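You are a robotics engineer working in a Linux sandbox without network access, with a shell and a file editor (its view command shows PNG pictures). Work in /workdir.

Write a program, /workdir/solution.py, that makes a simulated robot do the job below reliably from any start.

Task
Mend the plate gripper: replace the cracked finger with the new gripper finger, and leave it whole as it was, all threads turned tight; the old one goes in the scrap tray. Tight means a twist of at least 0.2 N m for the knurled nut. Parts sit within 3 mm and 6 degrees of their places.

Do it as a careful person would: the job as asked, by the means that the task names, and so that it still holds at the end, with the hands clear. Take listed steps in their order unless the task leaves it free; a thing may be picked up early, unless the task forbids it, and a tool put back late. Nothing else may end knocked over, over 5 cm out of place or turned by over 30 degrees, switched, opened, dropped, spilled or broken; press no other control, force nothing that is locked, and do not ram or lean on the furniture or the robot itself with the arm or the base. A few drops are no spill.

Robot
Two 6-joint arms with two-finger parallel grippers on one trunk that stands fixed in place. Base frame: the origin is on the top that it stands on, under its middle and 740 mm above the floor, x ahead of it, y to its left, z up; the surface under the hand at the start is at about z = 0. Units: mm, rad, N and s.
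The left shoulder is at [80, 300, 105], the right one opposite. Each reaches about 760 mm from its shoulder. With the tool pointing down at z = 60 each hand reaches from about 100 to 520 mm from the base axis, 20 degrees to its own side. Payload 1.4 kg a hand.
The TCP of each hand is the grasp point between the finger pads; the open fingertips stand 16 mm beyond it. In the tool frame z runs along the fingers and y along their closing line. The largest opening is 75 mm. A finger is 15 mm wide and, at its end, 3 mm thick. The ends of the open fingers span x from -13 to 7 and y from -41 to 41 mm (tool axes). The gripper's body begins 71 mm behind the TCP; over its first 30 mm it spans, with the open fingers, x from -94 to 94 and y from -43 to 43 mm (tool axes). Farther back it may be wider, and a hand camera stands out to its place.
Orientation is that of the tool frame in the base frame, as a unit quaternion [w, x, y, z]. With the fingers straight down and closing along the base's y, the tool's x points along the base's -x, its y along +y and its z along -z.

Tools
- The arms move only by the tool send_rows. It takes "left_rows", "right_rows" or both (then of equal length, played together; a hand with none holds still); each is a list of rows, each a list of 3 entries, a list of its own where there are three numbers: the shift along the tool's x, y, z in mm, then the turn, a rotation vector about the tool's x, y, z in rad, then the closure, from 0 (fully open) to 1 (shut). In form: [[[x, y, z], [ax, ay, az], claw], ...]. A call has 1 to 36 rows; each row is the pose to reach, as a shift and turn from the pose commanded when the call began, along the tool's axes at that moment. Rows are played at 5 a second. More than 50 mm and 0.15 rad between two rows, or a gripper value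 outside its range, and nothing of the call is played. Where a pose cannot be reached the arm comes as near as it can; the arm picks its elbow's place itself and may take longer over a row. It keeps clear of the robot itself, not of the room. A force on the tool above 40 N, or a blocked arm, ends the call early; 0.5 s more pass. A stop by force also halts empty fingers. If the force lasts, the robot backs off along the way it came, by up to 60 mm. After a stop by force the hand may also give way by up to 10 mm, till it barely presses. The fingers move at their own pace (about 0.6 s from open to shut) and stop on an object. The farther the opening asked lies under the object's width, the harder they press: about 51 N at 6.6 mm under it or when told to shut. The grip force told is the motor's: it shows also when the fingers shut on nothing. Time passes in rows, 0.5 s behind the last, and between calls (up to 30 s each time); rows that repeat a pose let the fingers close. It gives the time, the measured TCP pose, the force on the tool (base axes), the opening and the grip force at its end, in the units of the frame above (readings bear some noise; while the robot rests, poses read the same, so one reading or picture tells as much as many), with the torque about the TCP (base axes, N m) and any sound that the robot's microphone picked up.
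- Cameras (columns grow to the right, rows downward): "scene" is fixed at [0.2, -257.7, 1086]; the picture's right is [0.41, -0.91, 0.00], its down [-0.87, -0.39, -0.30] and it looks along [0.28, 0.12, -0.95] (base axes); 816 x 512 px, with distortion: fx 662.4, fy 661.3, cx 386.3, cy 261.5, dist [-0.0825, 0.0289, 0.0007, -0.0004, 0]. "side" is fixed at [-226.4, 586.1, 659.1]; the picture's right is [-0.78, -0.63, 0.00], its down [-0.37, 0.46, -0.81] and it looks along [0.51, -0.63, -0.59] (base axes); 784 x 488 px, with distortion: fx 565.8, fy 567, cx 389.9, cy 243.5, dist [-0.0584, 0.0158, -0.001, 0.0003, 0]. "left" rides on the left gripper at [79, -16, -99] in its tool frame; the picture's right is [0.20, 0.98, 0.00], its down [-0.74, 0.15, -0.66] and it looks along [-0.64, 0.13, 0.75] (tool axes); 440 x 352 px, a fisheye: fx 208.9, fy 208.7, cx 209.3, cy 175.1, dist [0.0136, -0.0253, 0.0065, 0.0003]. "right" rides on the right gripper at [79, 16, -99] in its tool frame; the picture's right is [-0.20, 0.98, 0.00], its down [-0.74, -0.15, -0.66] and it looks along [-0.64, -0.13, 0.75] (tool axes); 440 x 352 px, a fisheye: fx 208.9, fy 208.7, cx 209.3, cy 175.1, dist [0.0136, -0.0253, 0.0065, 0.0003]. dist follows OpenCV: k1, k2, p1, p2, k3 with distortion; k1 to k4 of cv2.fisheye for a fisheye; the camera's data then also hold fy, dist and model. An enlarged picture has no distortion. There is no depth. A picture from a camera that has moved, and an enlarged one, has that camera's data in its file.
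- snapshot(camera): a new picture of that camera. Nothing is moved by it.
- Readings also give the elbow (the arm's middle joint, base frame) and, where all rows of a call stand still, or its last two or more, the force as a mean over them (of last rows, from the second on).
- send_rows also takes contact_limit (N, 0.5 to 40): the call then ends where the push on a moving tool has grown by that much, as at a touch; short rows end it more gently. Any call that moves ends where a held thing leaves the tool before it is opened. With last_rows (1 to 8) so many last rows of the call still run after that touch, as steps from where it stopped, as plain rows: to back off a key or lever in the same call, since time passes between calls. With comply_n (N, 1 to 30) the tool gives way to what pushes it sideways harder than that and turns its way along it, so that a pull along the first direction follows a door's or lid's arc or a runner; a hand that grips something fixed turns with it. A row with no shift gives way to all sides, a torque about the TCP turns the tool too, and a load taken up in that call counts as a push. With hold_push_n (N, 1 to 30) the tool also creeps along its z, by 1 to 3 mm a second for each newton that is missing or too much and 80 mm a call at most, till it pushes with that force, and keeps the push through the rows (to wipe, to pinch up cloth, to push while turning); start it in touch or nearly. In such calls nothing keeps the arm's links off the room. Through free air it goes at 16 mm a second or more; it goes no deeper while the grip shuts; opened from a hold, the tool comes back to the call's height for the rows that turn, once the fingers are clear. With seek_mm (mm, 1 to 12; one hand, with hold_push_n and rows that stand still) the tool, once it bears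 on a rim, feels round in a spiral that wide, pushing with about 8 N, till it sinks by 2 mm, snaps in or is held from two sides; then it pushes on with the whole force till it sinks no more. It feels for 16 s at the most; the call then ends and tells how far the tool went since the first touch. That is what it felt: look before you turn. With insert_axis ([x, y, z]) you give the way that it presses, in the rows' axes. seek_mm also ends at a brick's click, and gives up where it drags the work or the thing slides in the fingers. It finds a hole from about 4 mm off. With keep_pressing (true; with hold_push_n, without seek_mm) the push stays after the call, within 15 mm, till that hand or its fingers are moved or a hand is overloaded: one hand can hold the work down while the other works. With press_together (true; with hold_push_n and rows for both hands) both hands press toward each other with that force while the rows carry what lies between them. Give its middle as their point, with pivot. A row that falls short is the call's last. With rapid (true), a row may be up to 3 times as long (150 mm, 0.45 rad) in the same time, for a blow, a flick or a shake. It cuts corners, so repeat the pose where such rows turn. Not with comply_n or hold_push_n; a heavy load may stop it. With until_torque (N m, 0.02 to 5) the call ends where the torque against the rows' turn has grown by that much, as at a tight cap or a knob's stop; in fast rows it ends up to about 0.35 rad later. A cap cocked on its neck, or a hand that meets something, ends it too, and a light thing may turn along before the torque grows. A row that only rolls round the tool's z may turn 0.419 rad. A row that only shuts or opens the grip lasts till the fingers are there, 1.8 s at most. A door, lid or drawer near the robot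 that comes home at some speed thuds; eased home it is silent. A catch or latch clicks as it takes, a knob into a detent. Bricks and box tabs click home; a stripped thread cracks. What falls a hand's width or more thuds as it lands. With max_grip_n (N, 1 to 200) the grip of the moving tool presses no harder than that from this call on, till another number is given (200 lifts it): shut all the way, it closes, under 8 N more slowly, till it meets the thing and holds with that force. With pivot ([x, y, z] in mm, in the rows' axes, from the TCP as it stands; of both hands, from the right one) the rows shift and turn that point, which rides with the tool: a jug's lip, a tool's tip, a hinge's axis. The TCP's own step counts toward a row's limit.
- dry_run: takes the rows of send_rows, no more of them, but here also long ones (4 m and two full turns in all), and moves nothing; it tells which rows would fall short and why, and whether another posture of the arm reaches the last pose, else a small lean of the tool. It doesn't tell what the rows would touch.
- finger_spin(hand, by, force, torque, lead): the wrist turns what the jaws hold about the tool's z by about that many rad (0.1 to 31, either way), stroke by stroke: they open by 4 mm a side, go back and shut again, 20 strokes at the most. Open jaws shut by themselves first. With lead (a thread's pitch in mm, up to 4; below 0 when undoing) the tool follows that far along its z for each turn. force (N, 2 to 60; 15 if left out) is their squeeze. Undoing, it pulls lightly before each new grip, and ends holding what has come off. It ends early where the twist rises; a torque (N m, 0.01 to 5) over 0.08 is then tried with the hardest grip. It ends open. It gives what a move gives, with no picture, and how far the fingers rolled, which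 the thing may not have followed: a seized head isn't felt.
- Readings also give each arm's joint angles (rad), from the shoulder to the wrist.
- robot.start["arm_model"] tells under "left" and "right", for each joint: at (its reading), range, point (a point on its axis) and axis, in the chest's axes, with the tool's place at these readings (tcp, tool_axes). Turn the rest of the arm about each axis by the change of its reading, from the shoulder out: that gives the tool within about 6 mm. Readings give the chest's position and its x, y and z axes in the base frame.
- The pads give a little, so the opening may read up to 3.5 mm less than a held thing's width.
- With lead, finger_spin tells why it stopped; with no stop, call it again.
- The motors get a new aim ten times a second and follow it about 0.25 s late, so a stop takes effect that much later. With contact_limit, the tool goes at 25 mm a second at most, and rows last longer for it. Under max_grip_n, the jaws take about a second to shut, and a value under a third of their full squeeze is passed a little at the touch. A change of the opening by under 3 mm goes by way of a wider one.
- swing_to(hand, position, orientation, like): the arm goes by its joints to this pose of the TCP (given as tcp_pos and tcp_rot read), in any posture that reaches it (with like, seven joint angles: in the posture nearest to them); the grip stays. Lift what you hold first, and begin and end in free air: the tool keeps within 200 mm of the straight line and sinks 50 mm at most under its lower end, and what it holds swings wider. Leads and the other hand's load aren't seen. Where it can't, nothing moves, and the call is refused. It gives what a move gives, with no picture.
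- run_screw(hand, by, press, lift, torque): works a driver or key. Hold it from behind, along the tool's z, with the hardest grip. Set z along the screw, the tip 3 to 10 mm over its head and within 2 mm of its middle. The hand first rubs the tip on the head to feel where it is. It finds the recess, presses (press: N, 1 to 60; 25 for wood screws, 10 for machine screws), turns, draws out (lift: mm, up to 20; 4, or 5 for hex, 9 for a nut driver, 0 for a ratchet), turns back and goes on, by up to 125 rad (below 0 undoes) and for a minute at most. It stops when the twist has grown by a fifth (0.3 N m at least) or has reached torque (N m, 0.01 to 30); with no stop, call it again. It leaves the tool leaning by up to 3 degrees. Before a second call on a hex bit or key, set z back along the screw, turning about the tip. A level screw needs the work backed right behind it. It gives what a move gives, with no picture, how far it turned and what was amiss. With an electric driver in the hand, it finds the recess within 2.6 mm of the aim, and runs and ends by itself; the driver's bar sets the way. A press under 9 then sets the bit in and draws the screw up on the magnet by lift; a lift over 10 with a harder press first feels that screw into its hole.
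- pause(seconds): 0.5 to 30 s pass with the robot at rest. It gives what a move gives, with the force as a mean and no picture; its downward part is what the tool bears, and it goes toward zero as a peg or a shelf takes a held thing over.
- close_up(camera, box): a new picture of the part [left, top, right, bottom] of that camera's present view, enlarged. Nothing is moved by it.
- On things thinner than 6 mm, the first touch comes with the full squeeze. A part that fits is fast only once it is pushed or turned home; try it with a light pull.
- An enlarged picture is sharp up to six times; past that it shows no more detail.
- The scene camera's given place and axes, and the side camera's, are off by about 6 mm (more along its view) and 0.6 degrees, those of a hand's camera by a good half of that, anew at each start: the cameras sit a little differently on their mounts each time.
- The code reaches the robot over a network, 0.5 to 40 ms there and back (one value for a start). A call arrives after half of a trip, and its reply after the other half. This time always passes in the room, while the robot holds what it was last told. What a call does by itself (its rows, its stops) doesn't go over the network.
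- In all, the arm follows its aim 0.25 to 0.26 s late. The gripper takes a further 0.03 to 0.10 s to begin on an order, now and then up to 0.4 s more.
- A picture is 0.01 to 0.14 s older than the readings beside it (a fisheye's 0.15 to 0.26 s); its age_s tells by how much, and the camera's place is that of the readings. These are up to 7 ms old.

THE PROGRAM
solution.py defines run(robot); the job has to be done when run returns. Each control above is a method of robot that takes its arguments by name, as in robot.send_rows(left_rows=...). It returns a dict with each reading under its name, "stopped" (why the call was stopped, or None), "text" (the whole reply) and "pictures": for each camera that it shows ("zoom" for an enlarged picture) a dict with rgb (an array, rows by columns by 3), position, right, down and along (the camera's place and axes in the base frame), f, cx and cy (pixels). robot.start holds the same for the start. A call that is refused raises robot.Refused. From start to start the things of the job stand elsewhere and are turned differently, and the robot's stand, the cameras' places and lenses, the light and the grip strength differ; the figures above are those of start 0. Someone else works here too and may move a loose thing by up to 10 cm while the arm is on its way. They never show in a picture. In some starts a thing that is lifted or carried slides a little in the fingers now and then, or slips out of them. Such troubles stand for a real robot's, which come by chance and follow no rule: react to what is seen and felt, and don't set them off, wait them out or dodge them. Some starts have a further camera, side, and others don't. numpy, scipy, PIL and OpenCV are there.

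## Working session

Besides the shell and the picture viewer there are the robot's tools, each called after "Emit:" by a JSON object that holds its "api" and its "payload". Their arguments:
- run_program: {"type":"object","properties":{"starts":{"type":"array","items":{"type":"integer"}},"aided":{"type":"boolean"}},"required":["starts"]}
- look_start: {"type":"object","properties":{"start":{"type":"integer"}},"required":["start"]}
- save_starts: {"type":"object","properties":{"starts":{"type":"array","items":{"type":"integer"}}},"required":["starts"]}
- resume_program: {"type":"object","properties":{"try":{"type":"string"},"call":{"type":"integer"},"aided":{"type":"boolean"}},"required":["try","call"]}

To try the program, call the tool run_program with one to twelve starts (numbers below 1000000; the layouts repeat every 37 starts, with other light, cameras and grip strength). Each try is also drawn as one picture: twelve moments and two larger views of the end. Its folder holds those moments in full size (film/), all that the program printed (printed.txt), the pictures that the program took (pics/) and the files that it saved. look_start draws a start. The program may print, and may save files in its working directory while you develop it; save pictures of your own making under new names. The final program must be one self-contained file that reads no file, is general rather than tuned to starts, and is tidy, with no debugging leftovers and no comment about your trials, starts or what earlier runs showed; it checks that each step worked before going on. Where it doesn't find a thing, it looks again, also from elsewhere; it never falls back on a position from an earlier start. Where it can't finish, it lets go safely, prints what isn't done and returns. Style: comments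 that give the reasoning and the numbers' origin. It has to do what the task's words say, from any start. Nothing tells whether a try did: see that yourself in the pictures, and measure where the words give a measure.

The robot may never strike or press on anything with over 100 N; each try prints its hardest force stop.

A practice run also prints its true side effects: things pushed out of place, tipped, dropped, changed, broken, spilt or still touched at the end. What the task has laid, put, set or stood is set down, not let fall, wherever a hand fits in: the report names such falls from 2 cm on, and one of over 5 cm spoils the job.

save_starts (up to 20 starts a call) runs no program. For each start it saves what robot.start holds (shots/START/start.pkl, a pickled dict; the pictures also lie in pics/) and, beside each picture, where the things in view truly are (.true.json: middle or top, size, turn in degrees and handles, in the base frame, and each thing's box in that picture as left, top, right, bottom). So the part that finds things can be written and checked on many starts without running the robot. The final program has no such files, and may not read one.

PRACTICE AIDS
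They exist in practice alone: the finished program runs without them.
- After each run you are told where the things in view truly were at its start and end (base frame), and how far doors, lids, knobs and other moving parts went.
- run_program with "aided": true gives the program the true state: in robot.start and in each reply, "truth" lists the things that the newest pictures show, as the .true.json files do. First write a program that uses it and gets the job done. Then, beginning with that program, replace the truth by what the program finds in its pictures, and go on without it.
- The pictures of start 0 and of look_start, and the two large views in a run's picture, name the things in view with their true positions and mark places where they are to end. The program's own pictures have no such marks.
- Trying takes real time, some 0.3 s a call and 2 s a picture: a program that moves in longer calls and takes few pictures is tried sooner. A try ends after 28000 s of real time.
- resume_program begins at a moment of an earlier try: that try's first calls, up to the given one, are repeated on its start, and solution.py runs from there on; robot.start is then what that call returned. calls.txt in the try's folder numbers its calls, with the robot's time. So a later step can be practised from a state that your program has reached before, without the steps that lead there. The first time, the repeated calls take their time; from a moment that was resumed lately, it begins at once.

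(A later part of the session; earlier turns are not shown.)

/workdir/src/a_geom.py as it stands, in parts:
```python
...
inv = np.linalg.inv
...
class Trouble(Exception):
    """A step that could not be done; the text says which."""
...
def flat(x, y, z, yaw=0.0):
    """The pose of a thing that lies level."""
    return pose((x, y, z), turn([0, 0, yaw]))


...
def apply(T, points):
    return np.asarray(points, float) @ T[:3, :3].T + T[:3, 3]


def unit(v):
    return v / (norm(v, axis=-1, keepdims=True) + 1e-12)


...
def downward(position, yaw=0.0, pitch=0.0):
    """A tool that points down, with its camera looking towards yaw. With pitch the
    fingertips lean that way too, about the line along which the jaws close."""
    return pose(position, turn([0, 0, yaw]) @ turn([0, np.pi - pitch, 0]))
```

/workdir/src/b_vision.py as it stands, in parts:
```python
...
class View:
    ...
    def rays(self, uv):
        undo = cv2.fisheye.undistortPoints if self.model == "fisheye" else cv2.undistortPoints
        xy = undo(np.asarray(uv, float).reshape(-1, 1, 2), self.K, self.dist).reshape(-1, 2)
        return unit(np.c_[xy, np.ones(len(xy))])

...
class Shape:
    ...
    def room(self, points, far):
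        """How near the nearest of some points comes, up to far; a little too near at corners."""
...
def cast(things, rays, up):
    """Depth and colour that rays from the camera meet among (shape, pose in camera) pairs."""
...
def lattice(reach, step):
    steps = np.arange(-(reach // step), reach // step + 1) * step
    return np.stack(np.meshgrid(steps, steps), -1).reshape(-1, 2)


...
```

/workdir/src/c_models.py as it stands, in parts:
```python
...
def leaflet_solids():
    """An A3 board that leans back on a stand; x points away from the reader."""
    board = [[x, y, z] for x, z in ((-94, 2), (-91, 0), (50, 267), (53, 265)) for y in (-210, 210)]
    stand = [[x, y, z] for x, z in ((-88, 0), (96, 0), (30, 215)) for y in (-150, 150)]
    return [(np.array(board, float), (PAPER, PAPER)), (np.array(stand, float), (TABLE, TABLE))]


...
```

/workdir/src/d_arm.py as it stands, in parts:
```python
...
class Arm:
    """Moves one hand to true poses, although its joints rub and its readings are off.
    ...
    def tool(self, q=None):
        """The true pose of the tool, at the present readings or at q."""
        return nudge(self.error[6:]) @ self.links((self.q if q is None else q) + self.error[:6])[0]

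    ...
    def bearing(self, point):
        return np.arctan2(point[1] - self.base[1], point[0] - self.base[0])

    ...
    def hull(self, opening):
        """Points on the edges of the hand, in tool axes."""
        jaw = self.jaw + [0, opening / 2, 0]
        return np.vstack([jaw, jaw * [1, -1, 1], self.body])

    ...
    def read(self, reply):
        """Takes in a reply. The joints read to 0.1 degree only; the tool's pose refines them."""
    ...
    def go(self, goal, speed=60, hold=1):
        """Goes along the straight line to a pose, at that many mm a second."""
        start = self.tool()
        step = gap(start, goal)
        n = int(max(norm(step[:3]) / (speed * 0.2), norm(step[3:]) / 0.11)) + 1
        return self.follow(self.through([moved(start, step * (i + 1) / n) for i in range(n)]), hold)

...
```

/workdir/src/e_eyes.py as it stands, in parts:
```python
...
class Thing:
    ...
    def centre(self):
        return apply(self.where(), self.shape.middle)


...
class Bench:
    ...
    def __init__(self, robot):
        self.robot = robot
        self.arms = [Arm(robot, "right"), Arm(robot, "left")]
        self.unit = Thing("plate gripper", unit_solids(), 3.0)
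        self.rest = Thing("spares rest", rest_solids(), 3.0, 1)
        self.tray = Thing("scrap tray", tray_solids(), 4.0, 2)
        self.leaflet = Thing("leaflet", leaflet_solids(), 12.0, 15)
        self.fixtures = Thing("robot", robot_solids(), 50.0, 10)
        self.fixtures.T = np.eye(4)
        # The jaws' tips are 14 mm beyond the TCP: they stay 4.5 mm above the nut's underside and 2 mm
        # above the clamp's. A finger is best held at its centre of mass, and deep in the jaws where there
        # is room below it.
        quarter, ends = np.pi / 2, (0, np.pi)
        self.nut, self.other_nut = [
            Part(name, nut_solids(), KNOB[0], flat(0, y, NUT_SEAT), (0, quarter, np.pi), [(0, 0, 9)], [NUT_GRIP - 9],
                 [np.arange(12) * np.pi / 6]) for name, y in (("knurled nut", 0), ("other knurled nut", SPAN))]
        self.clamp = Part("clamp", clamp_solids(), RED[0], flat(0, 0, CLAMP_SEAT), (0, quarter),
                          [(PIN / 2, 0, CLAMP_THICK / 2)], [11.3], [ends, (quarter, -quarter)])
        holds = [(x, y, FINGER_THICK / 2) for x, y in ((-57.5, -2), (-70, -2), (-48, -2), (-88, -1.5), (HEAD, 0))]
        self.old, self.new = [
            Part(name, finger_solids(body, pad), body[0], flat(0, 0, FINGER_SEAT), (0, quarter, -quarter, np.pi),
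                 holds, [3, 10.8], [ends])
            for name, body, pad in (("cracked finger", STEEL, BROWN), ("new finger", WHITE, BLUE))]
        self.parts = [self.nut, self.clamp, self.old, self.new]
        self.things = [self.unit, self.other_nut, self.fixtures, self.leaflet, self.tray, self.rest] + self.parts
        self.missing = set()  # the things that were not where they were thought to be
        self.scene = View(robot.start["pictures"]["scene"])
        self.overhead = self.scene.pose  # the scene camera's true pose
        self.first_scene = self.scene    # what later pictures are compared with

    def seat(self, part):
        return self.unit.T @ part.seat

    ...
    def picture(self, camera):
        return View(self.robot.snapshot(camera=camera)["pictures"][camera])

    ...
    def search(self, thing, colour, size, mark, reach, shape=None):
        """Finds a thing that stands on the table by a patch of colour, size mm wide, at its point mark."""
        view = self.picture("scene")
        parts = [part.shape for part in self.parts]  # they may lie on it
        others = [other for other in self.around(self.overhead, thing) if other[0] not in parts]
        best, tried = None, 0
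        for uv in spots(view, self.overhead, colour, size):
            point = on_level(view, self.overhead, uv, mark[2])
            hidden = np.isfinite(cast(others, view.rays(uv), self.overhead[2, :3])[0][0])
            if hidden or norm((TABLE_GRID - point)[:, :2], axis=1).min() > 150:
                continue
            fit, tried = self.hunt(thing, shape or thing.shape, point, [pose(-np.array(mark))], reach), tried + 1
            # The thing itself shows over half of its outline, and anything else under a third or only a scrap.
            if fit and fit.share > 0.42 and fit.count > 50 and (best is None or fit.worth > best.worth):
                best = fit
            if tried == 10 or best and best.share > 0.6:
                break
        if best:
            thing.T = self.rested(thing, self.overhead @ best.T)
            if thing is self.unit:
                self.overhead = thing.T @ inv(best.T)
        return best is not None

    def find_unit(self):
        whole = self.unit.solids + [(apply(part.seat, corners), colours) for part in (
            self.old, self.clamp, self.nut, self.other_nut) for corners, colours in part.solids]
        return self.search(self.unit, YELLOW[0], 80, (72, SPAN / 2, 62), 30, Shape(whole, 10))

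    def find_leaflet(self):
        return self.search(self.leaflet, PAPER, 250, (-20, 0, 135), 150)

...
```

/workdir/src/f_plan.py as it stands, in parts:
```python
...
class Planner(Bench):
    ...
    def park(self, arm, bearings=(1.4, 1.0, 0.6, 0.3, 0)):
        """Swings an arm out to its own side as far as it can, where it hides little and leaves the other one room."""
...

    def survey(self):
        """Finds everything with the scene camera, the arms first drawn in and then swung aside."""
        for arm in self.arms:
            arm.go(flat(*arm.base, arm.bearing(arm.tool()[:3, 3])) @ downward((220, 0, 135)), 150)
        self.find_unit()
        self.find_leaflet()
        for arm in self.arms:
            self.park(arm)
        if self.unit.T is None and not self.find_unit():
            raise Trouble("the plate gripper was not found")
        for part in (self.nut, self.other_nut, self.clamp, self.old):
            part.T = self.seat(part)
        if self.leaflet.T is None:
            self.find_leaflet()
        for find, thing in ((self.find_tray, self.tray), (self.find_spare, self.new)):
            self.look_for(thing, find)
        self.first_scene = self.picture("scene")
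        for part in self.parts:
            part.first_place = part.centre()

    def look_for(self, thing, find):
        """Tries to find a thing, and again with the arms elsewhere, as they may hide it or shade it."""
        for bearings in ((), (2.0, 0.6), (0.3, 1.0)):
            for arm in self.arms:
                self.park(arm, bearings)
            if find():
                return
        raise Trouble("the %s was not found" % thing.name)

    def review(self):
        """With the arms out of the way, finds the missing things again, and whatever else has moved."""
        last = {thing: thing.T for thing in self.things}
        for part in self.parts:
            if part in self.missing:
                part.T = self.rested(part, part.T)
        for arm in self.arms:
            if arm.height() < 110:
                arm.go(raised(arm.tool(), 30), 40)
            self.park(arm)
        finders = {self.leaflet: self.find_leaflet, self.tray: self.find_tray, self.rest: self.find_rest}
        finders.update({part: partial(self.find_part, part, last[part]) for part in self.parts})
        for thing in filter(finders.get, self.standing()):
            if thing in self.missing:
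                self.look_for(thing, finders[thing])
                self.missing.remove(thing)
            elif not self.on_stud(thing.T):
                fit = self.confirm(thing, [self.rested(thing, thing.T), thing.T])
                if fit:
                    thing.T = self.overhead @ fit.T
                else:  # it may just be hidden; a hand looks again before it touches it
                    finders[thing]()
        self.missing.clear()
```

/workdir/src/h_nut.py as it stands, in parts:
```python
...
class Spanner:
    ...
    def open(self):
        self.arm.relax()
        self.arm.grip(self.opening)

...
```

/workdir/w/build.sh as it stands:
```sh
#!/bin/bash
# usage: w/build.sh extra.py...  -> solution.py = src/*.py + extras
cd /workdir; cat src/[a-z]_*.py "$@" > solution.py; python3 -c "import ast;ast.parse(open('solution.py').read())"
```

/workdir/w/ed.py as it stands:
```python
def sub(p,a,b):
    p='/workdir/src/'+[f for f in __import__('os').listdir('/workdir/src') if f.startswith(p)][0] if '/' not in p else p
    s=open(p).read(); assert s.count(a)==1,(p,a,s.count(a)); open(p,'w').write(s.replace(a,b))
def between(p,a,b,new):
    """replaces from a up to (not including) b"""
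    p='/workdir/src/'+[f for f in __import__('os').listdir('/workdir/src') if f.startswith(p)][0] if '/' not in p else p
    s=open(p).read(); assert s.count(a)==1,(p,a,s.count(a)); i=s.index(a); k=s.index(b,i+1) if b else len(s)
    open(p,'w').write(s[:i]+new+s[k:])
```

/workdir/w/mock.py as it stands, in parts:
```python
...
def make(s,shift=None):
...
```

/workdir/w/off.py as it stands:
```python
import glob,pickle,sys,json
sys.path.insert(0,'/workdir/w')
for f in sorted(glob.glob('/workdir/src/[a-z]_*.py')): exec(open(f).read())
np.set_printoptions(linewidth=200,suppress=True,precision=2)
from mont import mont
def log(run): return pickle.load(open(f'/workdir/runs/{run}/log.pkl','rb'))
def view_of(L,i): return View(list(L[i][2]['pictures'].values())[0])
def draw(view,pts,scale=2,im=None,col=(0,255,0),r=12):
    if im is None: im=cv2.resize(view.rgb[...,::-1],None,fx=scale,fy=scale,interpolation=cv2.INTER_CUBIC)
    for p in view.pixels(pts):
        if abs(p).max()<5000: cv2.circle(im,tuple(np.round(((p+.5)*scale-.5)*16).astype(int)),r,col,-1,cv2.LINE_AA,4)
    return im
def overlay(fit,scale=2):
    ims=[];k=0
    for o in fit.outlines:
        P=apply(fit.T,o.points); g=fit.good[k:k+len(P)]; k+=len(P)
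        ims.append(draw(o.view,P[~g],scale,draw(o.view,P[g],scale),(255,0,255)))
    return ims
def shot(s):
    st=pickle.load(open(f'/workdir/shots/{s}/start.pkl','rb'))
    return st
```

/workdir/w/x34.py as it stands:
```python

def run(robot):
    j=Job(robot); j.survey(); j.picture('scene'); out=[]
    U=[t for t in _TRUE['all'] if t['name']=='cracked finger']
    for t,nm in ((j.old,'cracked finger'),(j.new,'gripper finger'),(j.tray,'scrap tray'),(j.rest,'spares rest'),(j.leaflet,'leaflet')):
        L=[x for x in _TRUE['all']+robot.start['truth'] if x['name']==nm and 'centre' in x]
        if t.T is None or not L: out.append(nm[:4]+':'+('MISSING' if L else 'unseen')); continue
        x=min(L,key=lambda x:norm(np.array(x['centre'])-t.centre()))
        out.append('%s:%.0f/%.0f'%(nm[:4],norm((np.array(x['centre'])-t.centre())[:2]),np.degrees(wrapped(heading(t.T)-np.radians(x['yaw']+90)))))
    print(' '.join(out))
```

Emit:
{"api": "run_program", "payload": {"starts": [111,112,113,114,115,116,117,119,120,121,122,123], "aided": true}}

```text
start 111: the program ran to its end; ended at 58 s after 17 calls; force stops 0; side effects: none; picture: runs/042_start111/film.png
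truly, at the start (base frame, mm): gripper finger middle [257.0, 58.0, 42.0], turned 90.0 degrees; finger clamp middle [307.0, 58.0, 52.0], turned -90.0 degrees; gripper finger middle [261.0, -190.0, 23.0], turned -122.0 degrees; finger clamp middle [307.0, -58.0, 52.0], turned -90.0 degrees; knurled nut middle [318.0, 58.0, 65.0], turned -90.0 degrees; knurled nut middle [318.0, -58.0, 65.0], turned -90.0 degrees; cracked finger middle [257.0, -58.0, 42.0], turned -90.0 degrees; scrap top [319.0, 237.0, 4.0], turned -120.0 degrees; scrap tray middle [319.0, 237.0, 15.0], turned -120.0 degrees; leaflet middle [559.0, -326.0, 133.0], turned -80.0 degrees; spares rest middle [262.0, -191.0, 9.0], turned -122.0 degrees
truly, at the end (base frame, mm): gripper finger middle [257.0, 58.0, 42.0], turned 90.0 degrees; finger clamp middle [307.0, 58.0, 52.0], turned -90.0 degrees; gripper finger middle [261.0, -190.0, 23.0], turned -122.0 degrees; finger clamp middle [307.0, -58.0, 52.0], turned -90.0 degrees; knurled nut middle [318.0, 58.0, 65.0], turned -90.0 degrees; knurled nut middle [318.0, -58.0, 65.0], turned -90.0 degrees; cracked finger middle [257.0, -58.0, 42.0], turned -90.0 degrees; scrap top [319.0, 237.0, 4.0], turned -120.0 degrees; scrap tray middle [319.0, 237.0, 15.0], turned -120.0 degrees; spares rest middle [262.0, -191.0, 9.0], turned -122.0 degrees
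crac:3/0 grip:4/0 scra:2/0 spar:5/0 leaf:5/1

start 112: the program ran to its end; ended at 52 s after 17 calls; force stops 0; side effects: none; picture: runs/042_start112/film.png
truly, at the start (base frame, mm): gripper finger middle [257.0, 8.0, 42.0], turned 90.0 degrees; finger clamp middle [307.0, 8.0, 52.0], turned -90.0 degrees; gripper finger middle [302.0, -218.0, 23.0], turned -97.0 degrees; finger clamp middle [307.0, -108.0, 52.0], turned -90.0 degrees; knurled nut middle [318.0, 8.0, 65.0], turned -90.0 degrees; knurled nut middle [318.0, -108.0, 65.0], turned -90.0 degrees; cracked finger middle [257.0, -108.0, 42.0], turned -90.0 degrees; scrap top [211.0, 155.0, 4.0], turned -112.0 degrees; spares rest middle [304.0, -219.0, 9.0], turned -97.0 degrees; leaflet middle [600.0, -306.0, 133.0], turned -93.0 degrees; scrap tray middle [211.0, 155.0, 15.0], turned -112.0 degrees
truly, at the end (base frame, mm): gripper finger middle [257.0, 8.0, 42.0], turned 90.0 degrees; finger clamp middle [307.0, 8.0, 52.0], turned -90.0 degrees; gripper finger middle [302.0, -218.0, 23.0], turned -97.0 degrees; finger clamp middle [307.0, -108.0, 52.0], turned -90.0 degrees; knurled nut middle [318.0, 8.0, 65.0], turned -90.0 degrees; knurled nut middle [318.0, -108.0, 65.0], turned -90.0 degrees; cracked finger middle [257.0, -108.0, 42.0], turned -90.0 degrees; scrap top [211.0, 155.0, 4.0], turned -112.0 degrees; spares rest middle [304.0, -219.0, 9.0], turned -97.0 degrees; scrap tray middle [211.0, 155.0, 15.0], turned -112.0 degrees
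crac:12/0 grip:11/-1 scra:11/179 spar:12/-0 leaf:13/-0

start 113: the program ran to its end; ended at 53 s after 17 calls; force stops 0; side effects: none; picture: runs/042_start113/film.png
truly, at the start (base frame, mm): gripper finger middle [257.0, 108.0, 42.0], turned 90.0 degrees; finger clamp middle [307.0, 108.0, 52.0], turned -90.0 degrees; gripper finger middle [241.0, -104.0, 23.0], turned -102.0 degrees; finger clamp middle [307.0, -8.0, 52.0], turned -90.0 degrees; knurled nut middle [318.0, 108.0, 65.0], turned -90.0 degrees; knurled nut middle [318.0, -8.0, 65.0], turned -90.0 degrees; cracked finger middle [257.0, -8.0, 42.0], turned -90.0 degrees; scrap top [298.0, 275.0, 4.0], turned -107.0 degrees; scrap tray middle [298.0, 275.0, 15.0], turned -107.0 degrees; leaflet middle [595.0, -216.0, 133.0], turned -96.0 degrees; spares rest middle [242.0, -104.0, 9.0], turned -102.0 degrees
truly, at the end (base frame, mm): gripper finger middle [257.0, 108.0, 42.0], turned 90.0 degrees; finger clamp middle [307.0, 108.0, 52.0], turned -90.0 degrees; gripper finger middle [241.0, -104.0, 23.0], turned -102.0 degrees; finger clamp middle [307.0, -8.0, 52.0], turned -90.0 degrees; knurled nut middle [318.0, 108.0, 65.0], turned -90.0 degrees; knurled nut middle [318.0, -8.0, 65.0], turned -90.0 degrees; cracked finger middle [257.0, -8.0, 42.0], turned -90.0 degrees; scrap top [298.0, 275.0, 4.0], turned -107.0 degrees; scrap tray middle [298.0, 275.0, 15.0], turned -107.0 degrees
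crac:18/-0 grip:18/-0 scra:17/180 spar:18/0 leaf:18/-1

start 114: the program ran to its end; ended at 48 s after 18 calls; force stops 0; side effects: gripper leaflet is still touched; picture: runs/042_start114/film.png
truly, at the start (base frame, mm): gripper finger middle [379.0, 34.0, 42.0], turned -135.0 degrees; finger clamp middle [343.0, 70.0, 52.0], turned 45.0 degrees; gripper finger middle [576.0, 91.0, 23.0], turned 43.0 degrees; finger clamp middle [425.0, 152.0, 52.0], turned 45.0 degrees; knurled nut middle [335.0, 78.0, 65.0], turned 45.0 degrees; knurled nut middle [417.0, 160.0, 65.0], turned 45.0 degrees; cracked finger middle [461.0, 116.0, 42.0], turned 45.0 degrees; scrap top [218.0, 27.0, 4.0], turned 62.0 degrees; leaflet middle [453.0, 511.0, 133.0], turned 32.0 degrees; spares rest middle [575.0, 92.0, 9.0], turned 43.0 degrees; scrap tray middle [218.0, 27.0, 15.0], turned 62.0 degrees
truly, at the end (base frame, mm): gripper finger middle [379.0, 34.0, 42.0], turned -135.0 degrees; finger clamp middle [343.0, 70.0, 52.0], turned 45.0 degrees; gripper finger middle [576.0, 91.0, 23.0], turned 43.0 degrees; finger clamp middle [425.0, 152.0, 52.0], turned 45.0 degrees; knurled nut middle [335.0, 78.0, 65.0], turned 45.0 degrees; knurled nut middle [417.0, 160.0, 65.0], turned 45.0 degrees; cracked finger middle [461.0, 116.0, 42.0], turned 45.0 degrees; scrap top [218.0, 27.0, 4.0], turned 62.0 degrees; leaflet middle [366.0, 587.0, 133.0], turned -3.0 degrees
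crac:15/-0 grip:15/0 scra:16/-180 spar:15/0 leaf:15/-0

start 115: the program ran to its end; ended at 46 s after 17 calls; force stops 0; side effects: none; picture: runs/042_start115/film.png
truly, at the start (base frame, mm): gripper finger middle [257.0, 8.0, 42.0], turned 90.0 degrees; finger clamp middle [307.0, 8.0, 52.0], turned -90.0 degrees; gripper finger middle [196.0, -202.0, 23.0], turned -117.0 degrees; finger clamp middle [307.0, -108.0, 52.0], turned -90.0 degrees; knurled nut middle [318.0, 8.0, 65.0], turned -90.0 degrees; knurled nut middle [318.0, -108.0, 65.0], turned -90.0 degrees; cracked finger middle [257.0, -108.0, 42.0], turned -90.0 degrees; scrap top [217.0, 131.0, 4.0], turned -81.0 degrees; leaflet middle [555.0, -344.0, 133.0], turned -78.0 degrees; spares rest middle [197.0, -203.0, 9.0], turned -117.0 degrees; scrap tray middle [217.0, 131.0, 15.0], turned -81.0 degrees
truly, at the end (base frame, mm): gripper finger middle [257.0, 8.0, 42.0], turned 90.0 degrees; finger clamp middle [307.0, 8.0, 52.0], turned -90.0 degrees; gripper finger middle [196.0, -202.0, 23.0], turned -117.0 degrees; finger clamp middle [307.0, -108.0, 52.0], turned -90.0 degrees; knurled nut middle [318.0, 8.0, 65.0], turned -90.0 degrees; knurled nut middle [318.0, -108.0, 65.0], turned -90.0 degrees; cracked finger middle [257.0, -108.0, 42.0], turned -90.0 degrees; scrap top [217.0, 131.0, 4.0], turned -81.0 degrees; spares rest middle [197.0, -203.0, 9.0], turned -117.0 degrees; scrap tray middle [217.0, 131.0, 15.0], turned -81.0 degrees
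crac:13/-0 grip:13/-0 scra:10/-1 spar:12/-0 leaf:15/-0

start 116: the program ran to its end; ended at 47 s after 17 calls; force stops 0; side effects: none; picture: runs/042_start116/film.png
truly, at the start (base frame, mm): gripper finger middle [257.0, 58.0, 42.0], turned 90.0 degrees; finger clamp middle [307.0, 58.0, 52.0], turned -90.0 degrees; gripper finger middle [299.0, -172.0, 23.0], turned -117.0 degrees; finger clamp middle [307.0, -58.0, 52.0], turned -90.0 degrees; knurled nut middle [318.0, 58.0, 65.0], turned -90.0 degrees; knurled nut middle [318.0, -58.0, 65.0], turned -90.0 degrees; cracked finger middle [257.0, -58.0, 42.0], turned -90.0 degrees; scrap top [395.0, 192.0, 4.0], turned -81.0 degrees; scrap tray middle [395.0, 192.0, 15.0], turned -81.0 degrees; spares rest middle [301.0, -173.0, 9.0], turned -117.0 degrees; leaflet middle [610.0, -230.0, 133.0], turned -84.0 degrees
truly, at the end (base frame, mm): gripper finger middle [257.0, 58.0, 42.0], turned 90.0 degrees; finger clamp middle [307.0, 58.0, 52.0], turned -90.0 degrees; gripper finger middle [299.0, -172.0, 23.0], turned -117.0 degrees; finger clamp middle [307.0, -58.0, 52.0], turned -90.0 degrees; knurled nut middle [318.0, 58.0, 65.0], turned -90.0 degrees; knurled nut middle [318.0, -58.0, 65.0], turned -90.0 degrees; cracked finger middle [257.0, -58.0, 42.0], turned -90.0 degrees; scrap top [395.0, 192.0, 4.0], turned -81.0 degrees; spares rest middle [301.0, -173.0, 9.0], turned -117.0 degrees
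crac:4/-0 grip:4/0 scra:6/180 spar:4/0 leaf:3/-0

start 117: the program ran to its end; ended at 49 s after 17 calls; force stops 0; side effects: none; picture: runs/042_start117/film.png
truly, at the start (base frame, mm): gripper finger middle [257.0, 8.0, 42.0], turned 90.0 degrees; finger clamp middle [307.0, 8.0, 52.0], turned -90.0 degrees; gripper finger middle [388.0, -216.0, 23.0], turned -97.0 degrees; finger clamp middle [307.0, -108.0, 52.0], turned -90.0 degrees; knurled nut middle [318.0, 8.0, 65.0], turned -90.0 degrees; knurled nut middle [318.0, -108.0, 65.0], turned -90.0 degrees; cracked finger middle [257.0, -108.0, 42.0], turned -90.0 degrees; scrap top [305.0, 167.0, 4.0], turned -107.0 degrees; spares rest middle [390.0, -216.0, 9.0], turned -97.0 degrees; scrap tray middle [305.0, 167.0, 15.0], turned -107.0 degrees; leaflet middle [600.0, -250.0, 133.0], turned -85.0 degrees
truly, at the end (base frame, mm): gripper finger middle [257.0, 8.0, 42.0], turned 90.0 degrees; finger clamp middle [307.0, 8.0, 52.0], turned -90.0 degrees; gripper finger middle [388.0, -216.0, 23.0], turned -97.0 degrees; finger clamp middle [307.0, -108.0, 52.0], turned -90.0 degrees; knurled nut middle [318.0, 8.0, 65.0], turned -90.0 degrees; knurled nut middle [318.0, -108.0, 65.0], turned -90.0 degrees; cracked finger middle [257.0, -108.0, 42.0], turned -90.0 degrees; scrap top [305.0, 167.0, 4.0], turned -107.0 degrees; scrap tray middle [305.0, 167.0, 15.0], turned -107.0 degrees; spares rest middle [390.0, -216.0, 9.0], turned -97.0 degrees
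crac:12/-0 grip:12/-0 scra:9/-0 spar:12/-0 leaf:12/-0

start 119: the program ran to its end; ended at 52 s after 17 calls; force stops 0; side effects: none; picture: runs/042_start119/film.png
truly, at the start (base frame, mm): gripper finger middle [257.0, 8.0, 42.0], turned 90.0 degrees; finger clamp middle [307.0, 8.0, 52.0], turned -90.0 degrees; gripper finger middle [296.0, -204.0, 23.0], turned -103.0 degrees; finger clamp middle [307.0, -108.0, 52.0], turned -90.0 degrees; knurled nut middle [318.0, 8.0, 65.0], turned -90.0 degrees; knurled nut middle [318.0, -108.0, 65.0], turned -90.0 degrees; cracked finger middle [257.0, -108.0, 42.0], turned -90.0 degrees; scrap top [282.0, 146.0, 4.0], turned -96.0 degrees; leaflet middle [562.0, -344.0, 133.0], turned -98.0 degrees; spares rest middle [297.0, -204.0, 9.0], turned -103.0 degrees; scrap tray middle [282.0, 146.0, 15.0], turned -96.0 degrees
truly, at the end (base frame, mm): gripper finger middle [257.0, 8.0, 42.0], turned 90.0 degrees; finger clamp middle [307.0, 8.0, 52.0], turned -90.0 degrees; gripper finger middle [296.0, -204.0, 23.0], turned -103.0 degrees; finger clamp middle [307.0, -108.0, 52.0], turned -90.0 degrees; knurled nut middle [318.0, 8.0, 65.0], turned -90.0 degrees; knurled nut middle [318.0, -108.0, 65.0], turned -90.0 degrees; cracked finger middle [257.0, -108.0, 42.0], turned -90.0 degrees; scrap top [282.0, 146.0, 4.0], turned -96.0 degrees; spares rest middle [297.0, -204.0, 9.0], turned -103.0 degrees; scrap tray middle [282.0, 146.0, 15.0], turned -96.0 degrees
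crac:19/0 grip:19/0 scra:19/-0 spar:17/1 leaf:20/1

start 120: the program ran to its end; ended at 56 s after 17 calls; force stops 0; side effects: none; picture: runs/042_start120/film.png
truly, at the start (base frame, mm): gripper finger middle [257.0, 8.0, 42.0], turned 90.0 degrees; finger clamp middle [307.0, 8.0, 52.0], turned -90.0 degrees; gripper finger middle [192.0, -204.0, 23.0], turned -110.0 degrees; finger clamp middle [307.0, -108.0, 52.0], turned -90.0 degrees; knurled nut middle [318.0, 8.0, 65.0], turned -90.0 degrees; knurled nut middle [318.0, -108.0, 65.0], turned -90.0 degrees; cracked finger middle [257.0, -108.0, 42.0], turned -90.0 degrees; scrap top [237.0, 150.0, 4.0], turned -83.0 degrees; leaflet middle [575.0, -224.0, 133.0], turned -95.0 degrees; scrap tray middle [237.0, 150.0, 15.0], turned -83.0 degrees; spares rest middle [194.0, -205.0, 9.0], turned -110.0 degrees
truly, at the end (base frame, mm): gripper finger middle [257.0, 8.0, 42.0], turned 90.0 degrees; finger clamp middle [307.0, 8.0, 52.0], turned -90.0 degrees; gripper finger middle [192.0, -204.0, 23.0], turned -110.0 degrees; finger clamp middle [307.0, -108.0, 52.0], turned -90.0 degrees; knurled nut middle [318.0, 8.0, 65.0], turned -90.0 degrees; knurled nut middle [318.0, -108.0, 65.0], turned -90.0 degrees; cracked finger middle [257.0, -108.0, 42.0], turned -90.0 degrees; scrap top [237.0, 150.0, 4.0], turned -83.0 degrees; spares rest middle [194.0, -205.0, 9.0], turned -110.0 degrees; scrap tray middle [237.0, 150.0, 15.0], turned -83.0 degrees
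crac:9/1 grip:11/0 scra:8/-179 spar:11/1 leaf:10/0

start 121: the program ran to its end; ended at 56 s after 17 calls; force stops 0; side effects: none; picture: runs/042_start121/film.png
truly, at the start (base frame, mm): gripper finger middle [257.0, 8.0, 42.0], turned 90.0 degrees; finger clamp middle [307.0, 8.0, 52.0], turned -90.0 degrees; gripper finger middle [221.0, -217.0, 23.0], turned -68.0 degrees; finger clamp middle [307.0, -108.0, 52.0], turned -90.0 degrees; knurled nut middle [318.0, 8.0, 65.0], turned -90.0 degrees; knurled nut middle [318.0, -108.0, 65.0], turned -90.0 degrees; cracked finger middle [257.0, -108.0, 42.0], turned -90.0 degrees; scrap top [272.0, 186.0, 4.0], turned -73.0 degrees; spares rest middle [222.0, -216.0, 9.0], turned -68.0 degrees; scrap tray middle [272.0, 186.0, 15.0], turned -73.0 degrees; leaflet middle [511.0, -404.0, 133.0], turned -79.0 degrees
truly, at the end (base frame, mm): gripper finger middle [257.0, 8.0, 42.0], turned 90.0 degrees; finger clamp middle [307.0, 8.0, 52.0], turned -90.0 degrees; gripper finger middle [221.0, -217.0, 23.0], turned -68.0 degrees; finger clamp middle [307.0, -108.0, 52.0], turned -90.0 degrees; knurled nut middle [318.0, 8.0, 65.0], turned -90.0 degrees; knurled nut middle [318.0, -108.0, 65.0], turned -90.0 degrees; cracked finger middle [257.0, -108.0, 42.0], turned -90.0 degrees; scrap top [272.0, 186.0, 4.0], turned -73.0 degrees; spares rest middle [222.0, -216.0, 9.0], turned -68.0 degrees; scrap tray middle [272.0, 186.0, 15.0], turned -73.0 degrees; leaflet middle [511.0, -404.0, 133.0], turned -79.0 degrees
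crac:17/-1 grip:16/-1 scra:18/-0 spar:17/-1 leaf:20/-1

start 122: the program ran to its end; ended at 48 s after 17 calls; force stops 0; side effects: none; picture: runs/042_start122/film.png
truly, at the start (base frame, mm): gripper finger middle [207.0, 108.0, 42.0], turned 90.0 degrees; finger clamp middle [257.0, 108.0, 52.0], turned -90.0 degrees; gripper finger middle [114.0, -94.0, 23.0], turned -94.0 degrees; finger clamp middle [257.0, -8.0, 52.0], turned -90.0 degrees; knurled nut middle [268.0, 108.0, 65.0], turned -90.0 degrees; knurled nut middle [268.0, -8.0, 65.0], turned -90.0 degrees; cracked finger middle [207.0, -8.0, 42.0], turned -90.0 degrees; scrap top [265.0, 225.0, 4.0], turned -92.0 degrees; leaflet middle [532.0, -112.0, 133.0], turned -103.0 degrees; scrap tray middle [265.0, 225.0, 15.0], turned -92.0 degrees; spares rest middle [116.0, -95.0, 9.0], turned -94.0 degrees
truly, at the end (base frame, mm): gripper finger middle [207.0, 108.0, 42.0], turned 90.0 degrees; finger clamp middle [257.0, 108.0, 52.0], turned -90.0 degrees; gripper finger middle [114.0, -94.0, 23.0], turned -94.0 degrees; finger clamp middle [257.0, -8.0, 52.0], turned -90.0 degrees; knurled nut middle [268.0, 108.0, 65.0], turned -90.0 degrees; knurled nut middle [268.0, -8.0, 65.0], turned -90.0 degrees; cracked finger middle [207.0, -8.0, 42.0], turned -90.0 degrees; scrap top [265.0, 225.0, 4.0], turned -92.0 degrees; scrap tray middle [265.0, 225.0, 15.0], turned -92.0 degrees; spares rest middle [116.0, -95.0, 9.0], turned -94.0 degrees
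crac:7/1 grip:8/0 scra:6/1 spar:8/0 leaf:11/1

start 123: the simulator could not run this start; take another
```

```bash
cd /workdir && cut -c1-150 runs/042_start114/trace.txt; grep -h "hunt leaflet" runs/042_*/trace.txt runs/040_*/trace.txt runs/041_*/trace.txt runs/034_*/trace.txt | awk '{print $2,$5}' | tr '\n' ' '; ls runs/042_start114/pics
```

```text
> survey  t=0
   fit001 [6] hunt plate gripper 0.80/423 d [0. 0. 0.] [0. 0. 0.]
   fit002 [11] hunt leaflet 1.00/106 d [0. 0. 0.] [0. 0. 0.]
   fit003 [13] hunt scrap tray 0.61/161 d [0. 0. 0.] [0. 0. 0.]
   fit004 [15] hunt spares rest 0.89/213 d [0. 0. 0.] [0. 0. 0.]
   fit005 [16] hunt new finger 0.81/252 d [0. 0. 0.] [0. 0. 0.]
crac:15/-0 grip:15/0 scra:16/-180 spar:15/0 leaf:15/-0
t 19.4
calls 18 cpu 34
[8] 0.92/76 [8] 0.97/107 [8] 0.90/85 [11] 1.00/106 [8] 0.99/105 [8] 1.00/113 [8] 1.00/104 [8] 0.84/92 [8] 0.97/89 [8] 0.98/92 [8] 1.00/102 [8] 1.00/97 [8] 0.99/88 [8] 1.00/105 [8] 0.99/87 [8] 1.00/111 [8] 0.97/38 [9] 0.97/37 [10] 0.56/14 [14] 1.00/54 [8] 0.90/82 [8] 1.00/110 [8] 0.98/110 [8] 0.96/88 [8] 0.89/56 [8] 0.99/107 [8] 1.00/100 [8] 0.97/38 [9] 0.97/37 [10] 0.54/13 [14] 1.00/54 [8] 0.90/82 [8] 0.96/103 [8] 0.99/102 [8] 0.94/81 [8] 1.00/108 [8] 1.00/84 [8] 1.00/95 [8] 0.12/2 [12] 0.93/113 [8] 0.99/112 [8] 0.83/53 000_left.json
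000_left.png
000_right.json
000_right.png
000_scene.json
000_scene.png
000_side.json
000_side.png
006_scene.json
006_scene.png
007_zoom.json
007_zoom.png
008_scene.json
008_scene.png
012_scene.json
012_scene.png
013_zoom.json
013_zoom.png
014_scene.json
014_scene.png
015_zoom.json
015_zoom.png
016_scene.json
016_scene.png
017_zoom.json
017_zoom.png
018_zoom.json
018_zoom.png
019_scene.json
019_scene.png
020_scene.json
020_scene.png
```

View /workdir/runs/042_start114/film.png

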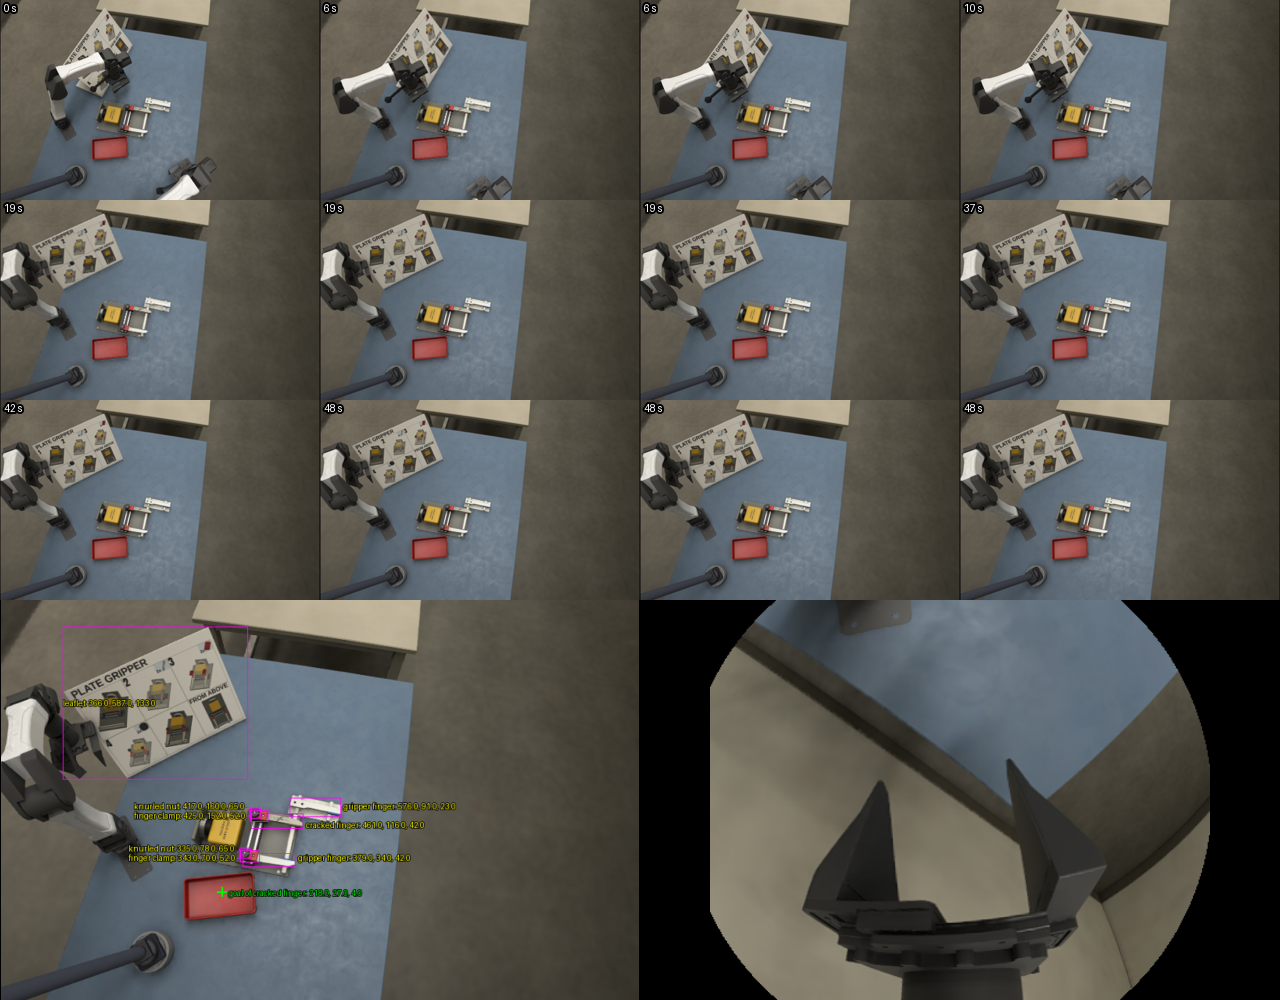

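```bash
cd /workdir && python3 - <<'EOF'
exec(open('w/ed.py').read())
sub('e_','''            hidden = np.isfinite(cast(others, view.rays(uv), self.overhead[2, :3])[0][0])
            if hidden or norm''','''            patch = view.rays(uv + lattice(2, 1) * size / 5 * view.f / self.overhead[2, 3])
            hidden = np.isfinite(cast(others, patch, self.overhead[2, :3])[0]).mean()
            if hidden > 0.75 or norm''')
sub('e_','leaflet_solids(), 12.0, 15','leaflet_solids(), 10.0, 15')
between('f_','    def survey(self):','    def review(self):','''    def survey(self):
        """Finds everything with the scene camera, the arms first drawn in and then swung aside."""
        for arm in self.arms:
            arm.go(flat(*arm.base, arm.bearing(arm.tool()[:3, 3])) @ downward((220, 0, 135)), 150)
        self.find_unit()
        # The leaflet is tall and may stand beside an arm, which must not swing outward before that is known.
        with suppress(Trouble):
            self.look_for(self.leaflet, self.find_leaflet, [(), (-0.5,), (-0.9,)])
        for arm in self.arms:
            self.park(arm)
        if self.unit.T is None:
            self.look_for(self.unit, self.find_unit)
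        for part in (self.nut, self.other_nut, self.clamp, self.old):
            part.T = self.seat(part)
        if self.leaflet.T is None:
            self.find_leaflet()
        self.look_for(self.tray, self.find_tray)
        self.look_for(self.new, self.find_spare)
        self.first_scene = self.picture("scene")
        for part in self.parts:
            part.first_place = part.centre()

    def look_for(self, thing, find, parkings=((), (2.0, 0.6), (0.3, 1.0))):
        """Tries to find a thing, and again with the arms elsewhere, as they may hide it or shade it."""
        for bearings in parkings:
            for arm in self.arms:
                self.park(arm, bearings)
            if find():
                return
        raise Trouble("the %s was not found" % thing.name)

''')
EOF
cat > w/t50.py <<'EOF'
# mock: the leaflet isn't found at first -> inward swings; report true clearance to the leaflet
import sys; sys.argv=sys.argv[:1]+sys.argv[1:]
src=open('/workdir/w/mock.py').read().split("if __name__")[0]; exec(src)
for s in map(int,sys.argv[1:]):
    j,d=make(s); real=j.find_leaflet; n=[0]; rooms=[]
    def fl():
        n[0]+=1; return real() if n[0]>2 else False
    j.find_leaflet=fl
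    f0=Arm.follow
    def f(self,path,*a,**k):
        rooms.append(min(j.leaflet.shape.room(apply(inv(d['leaflet'])@self.tool(q),self.hull(75)),200) for q in path)); return f0(self,path,*a,**k)
    Arm.follow=f
    j.survey(); Arm.follow=f0
    print(s,np.round(rooms),flush=True)
EOF
(seq 0 36 | grep -vx 7 | xargs -P 2 -n 18 python3 w/t50.py) 2>&1 | sort -n | cut -c1-120
```

```text
0 [ 81. 200. 163. 200. 166. 200. 162. 200.]
1 [127. 200. 200. 200. 200. 200. 200. 200.]
2 [115. 200. 196. 200. 200. 200. 194. 200.]
3 [200.  27. 200.  27. 200.  95. 200.  23.]
4 [ 71. 200. 152. 200. 155. 200. 152. 200.]
5 [140. 200. 200. 200. 200. 200. 200. 200.]
6 [129. 200. 200. 200. 200. 200. 200. 200.]
8 [ 98. 200. 179. 200. 200. 200. 176. 200.]
9 [ 98. 200. 181. 200. 200. 200. 179. 200.]
10 [108. 200. 106. 200. 109. 200. 106. 200.]
11 [ 44. 138. 117. 200. 146. 200. 100. 200.]
12 [ 57. 200. 137. 200. 173. 200. 135. 200.]
13 [ 51. 200. 133. 200. 155. 200. 132. 200.]
14 [ 60. 200. 140. 200. 154. 200. 138. 200.]
15 [ 81. 200. 164. 200. 167. 191. 163. 189.]
16 [ 53. 200. 137. 200. 168. 200. 134. 200.]
17 [106. 200. 188. 200. 198. 200. 187. 200.]
18 [104. 200. 187. 200. 200. 200. 184. 200.]
19 [ 93. 200. 178. 200. 200. 200. 175. 200.]
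20 [ 82. 200. 165. 200. 172. 200. 164. 200.]
21 [ 68. 200. 150. 200. 169. 200. 148. 200.]
22 [ 49. 200. 129. 200. 169. 200. 125. 200.]
23 [ 79. 200. 162. 200. 193. 200. 159. 200.]
24 [ 66. 200.  66. 200.  89. 184.  63. 184.]
25 [112. 200. 194. 200. 200. 200. 190. 200.]
26 [ 68. 200. 149. 200. 196. 200. 144. 200.]
27 [134. 200. 200. 200. 200. 200. 200. 200.]
28 [ 58. 176.  58. 152.  94. 152.  56. 152.]
29 [ 90. 200. 174. 200. 200. 200. 171. 200.]
30 [ 50. 200. 134. 200. 158. 200. 131. 200.]
31 [111. 200. 194. 200. 200. 200. 193. 200.]
32 [119. 192. 200. 200. 200. 200. 200. 200.]
33 [ 64. 200. 138. 200. 138. 200. 139. 200.]
34 [ 82. 200.  82. 200. 119. 200.  79. 200.]
35 [ 52. 159.  52. 200. 110. 200.  52. 200.]
36 [ 86. 200.  86. 200. 113. 200.  84. 200.]
```

```bash
cd /workdir && w/build.sh w/x34.py w/devhook.py w/trace.py
```

```text
(no output)
```

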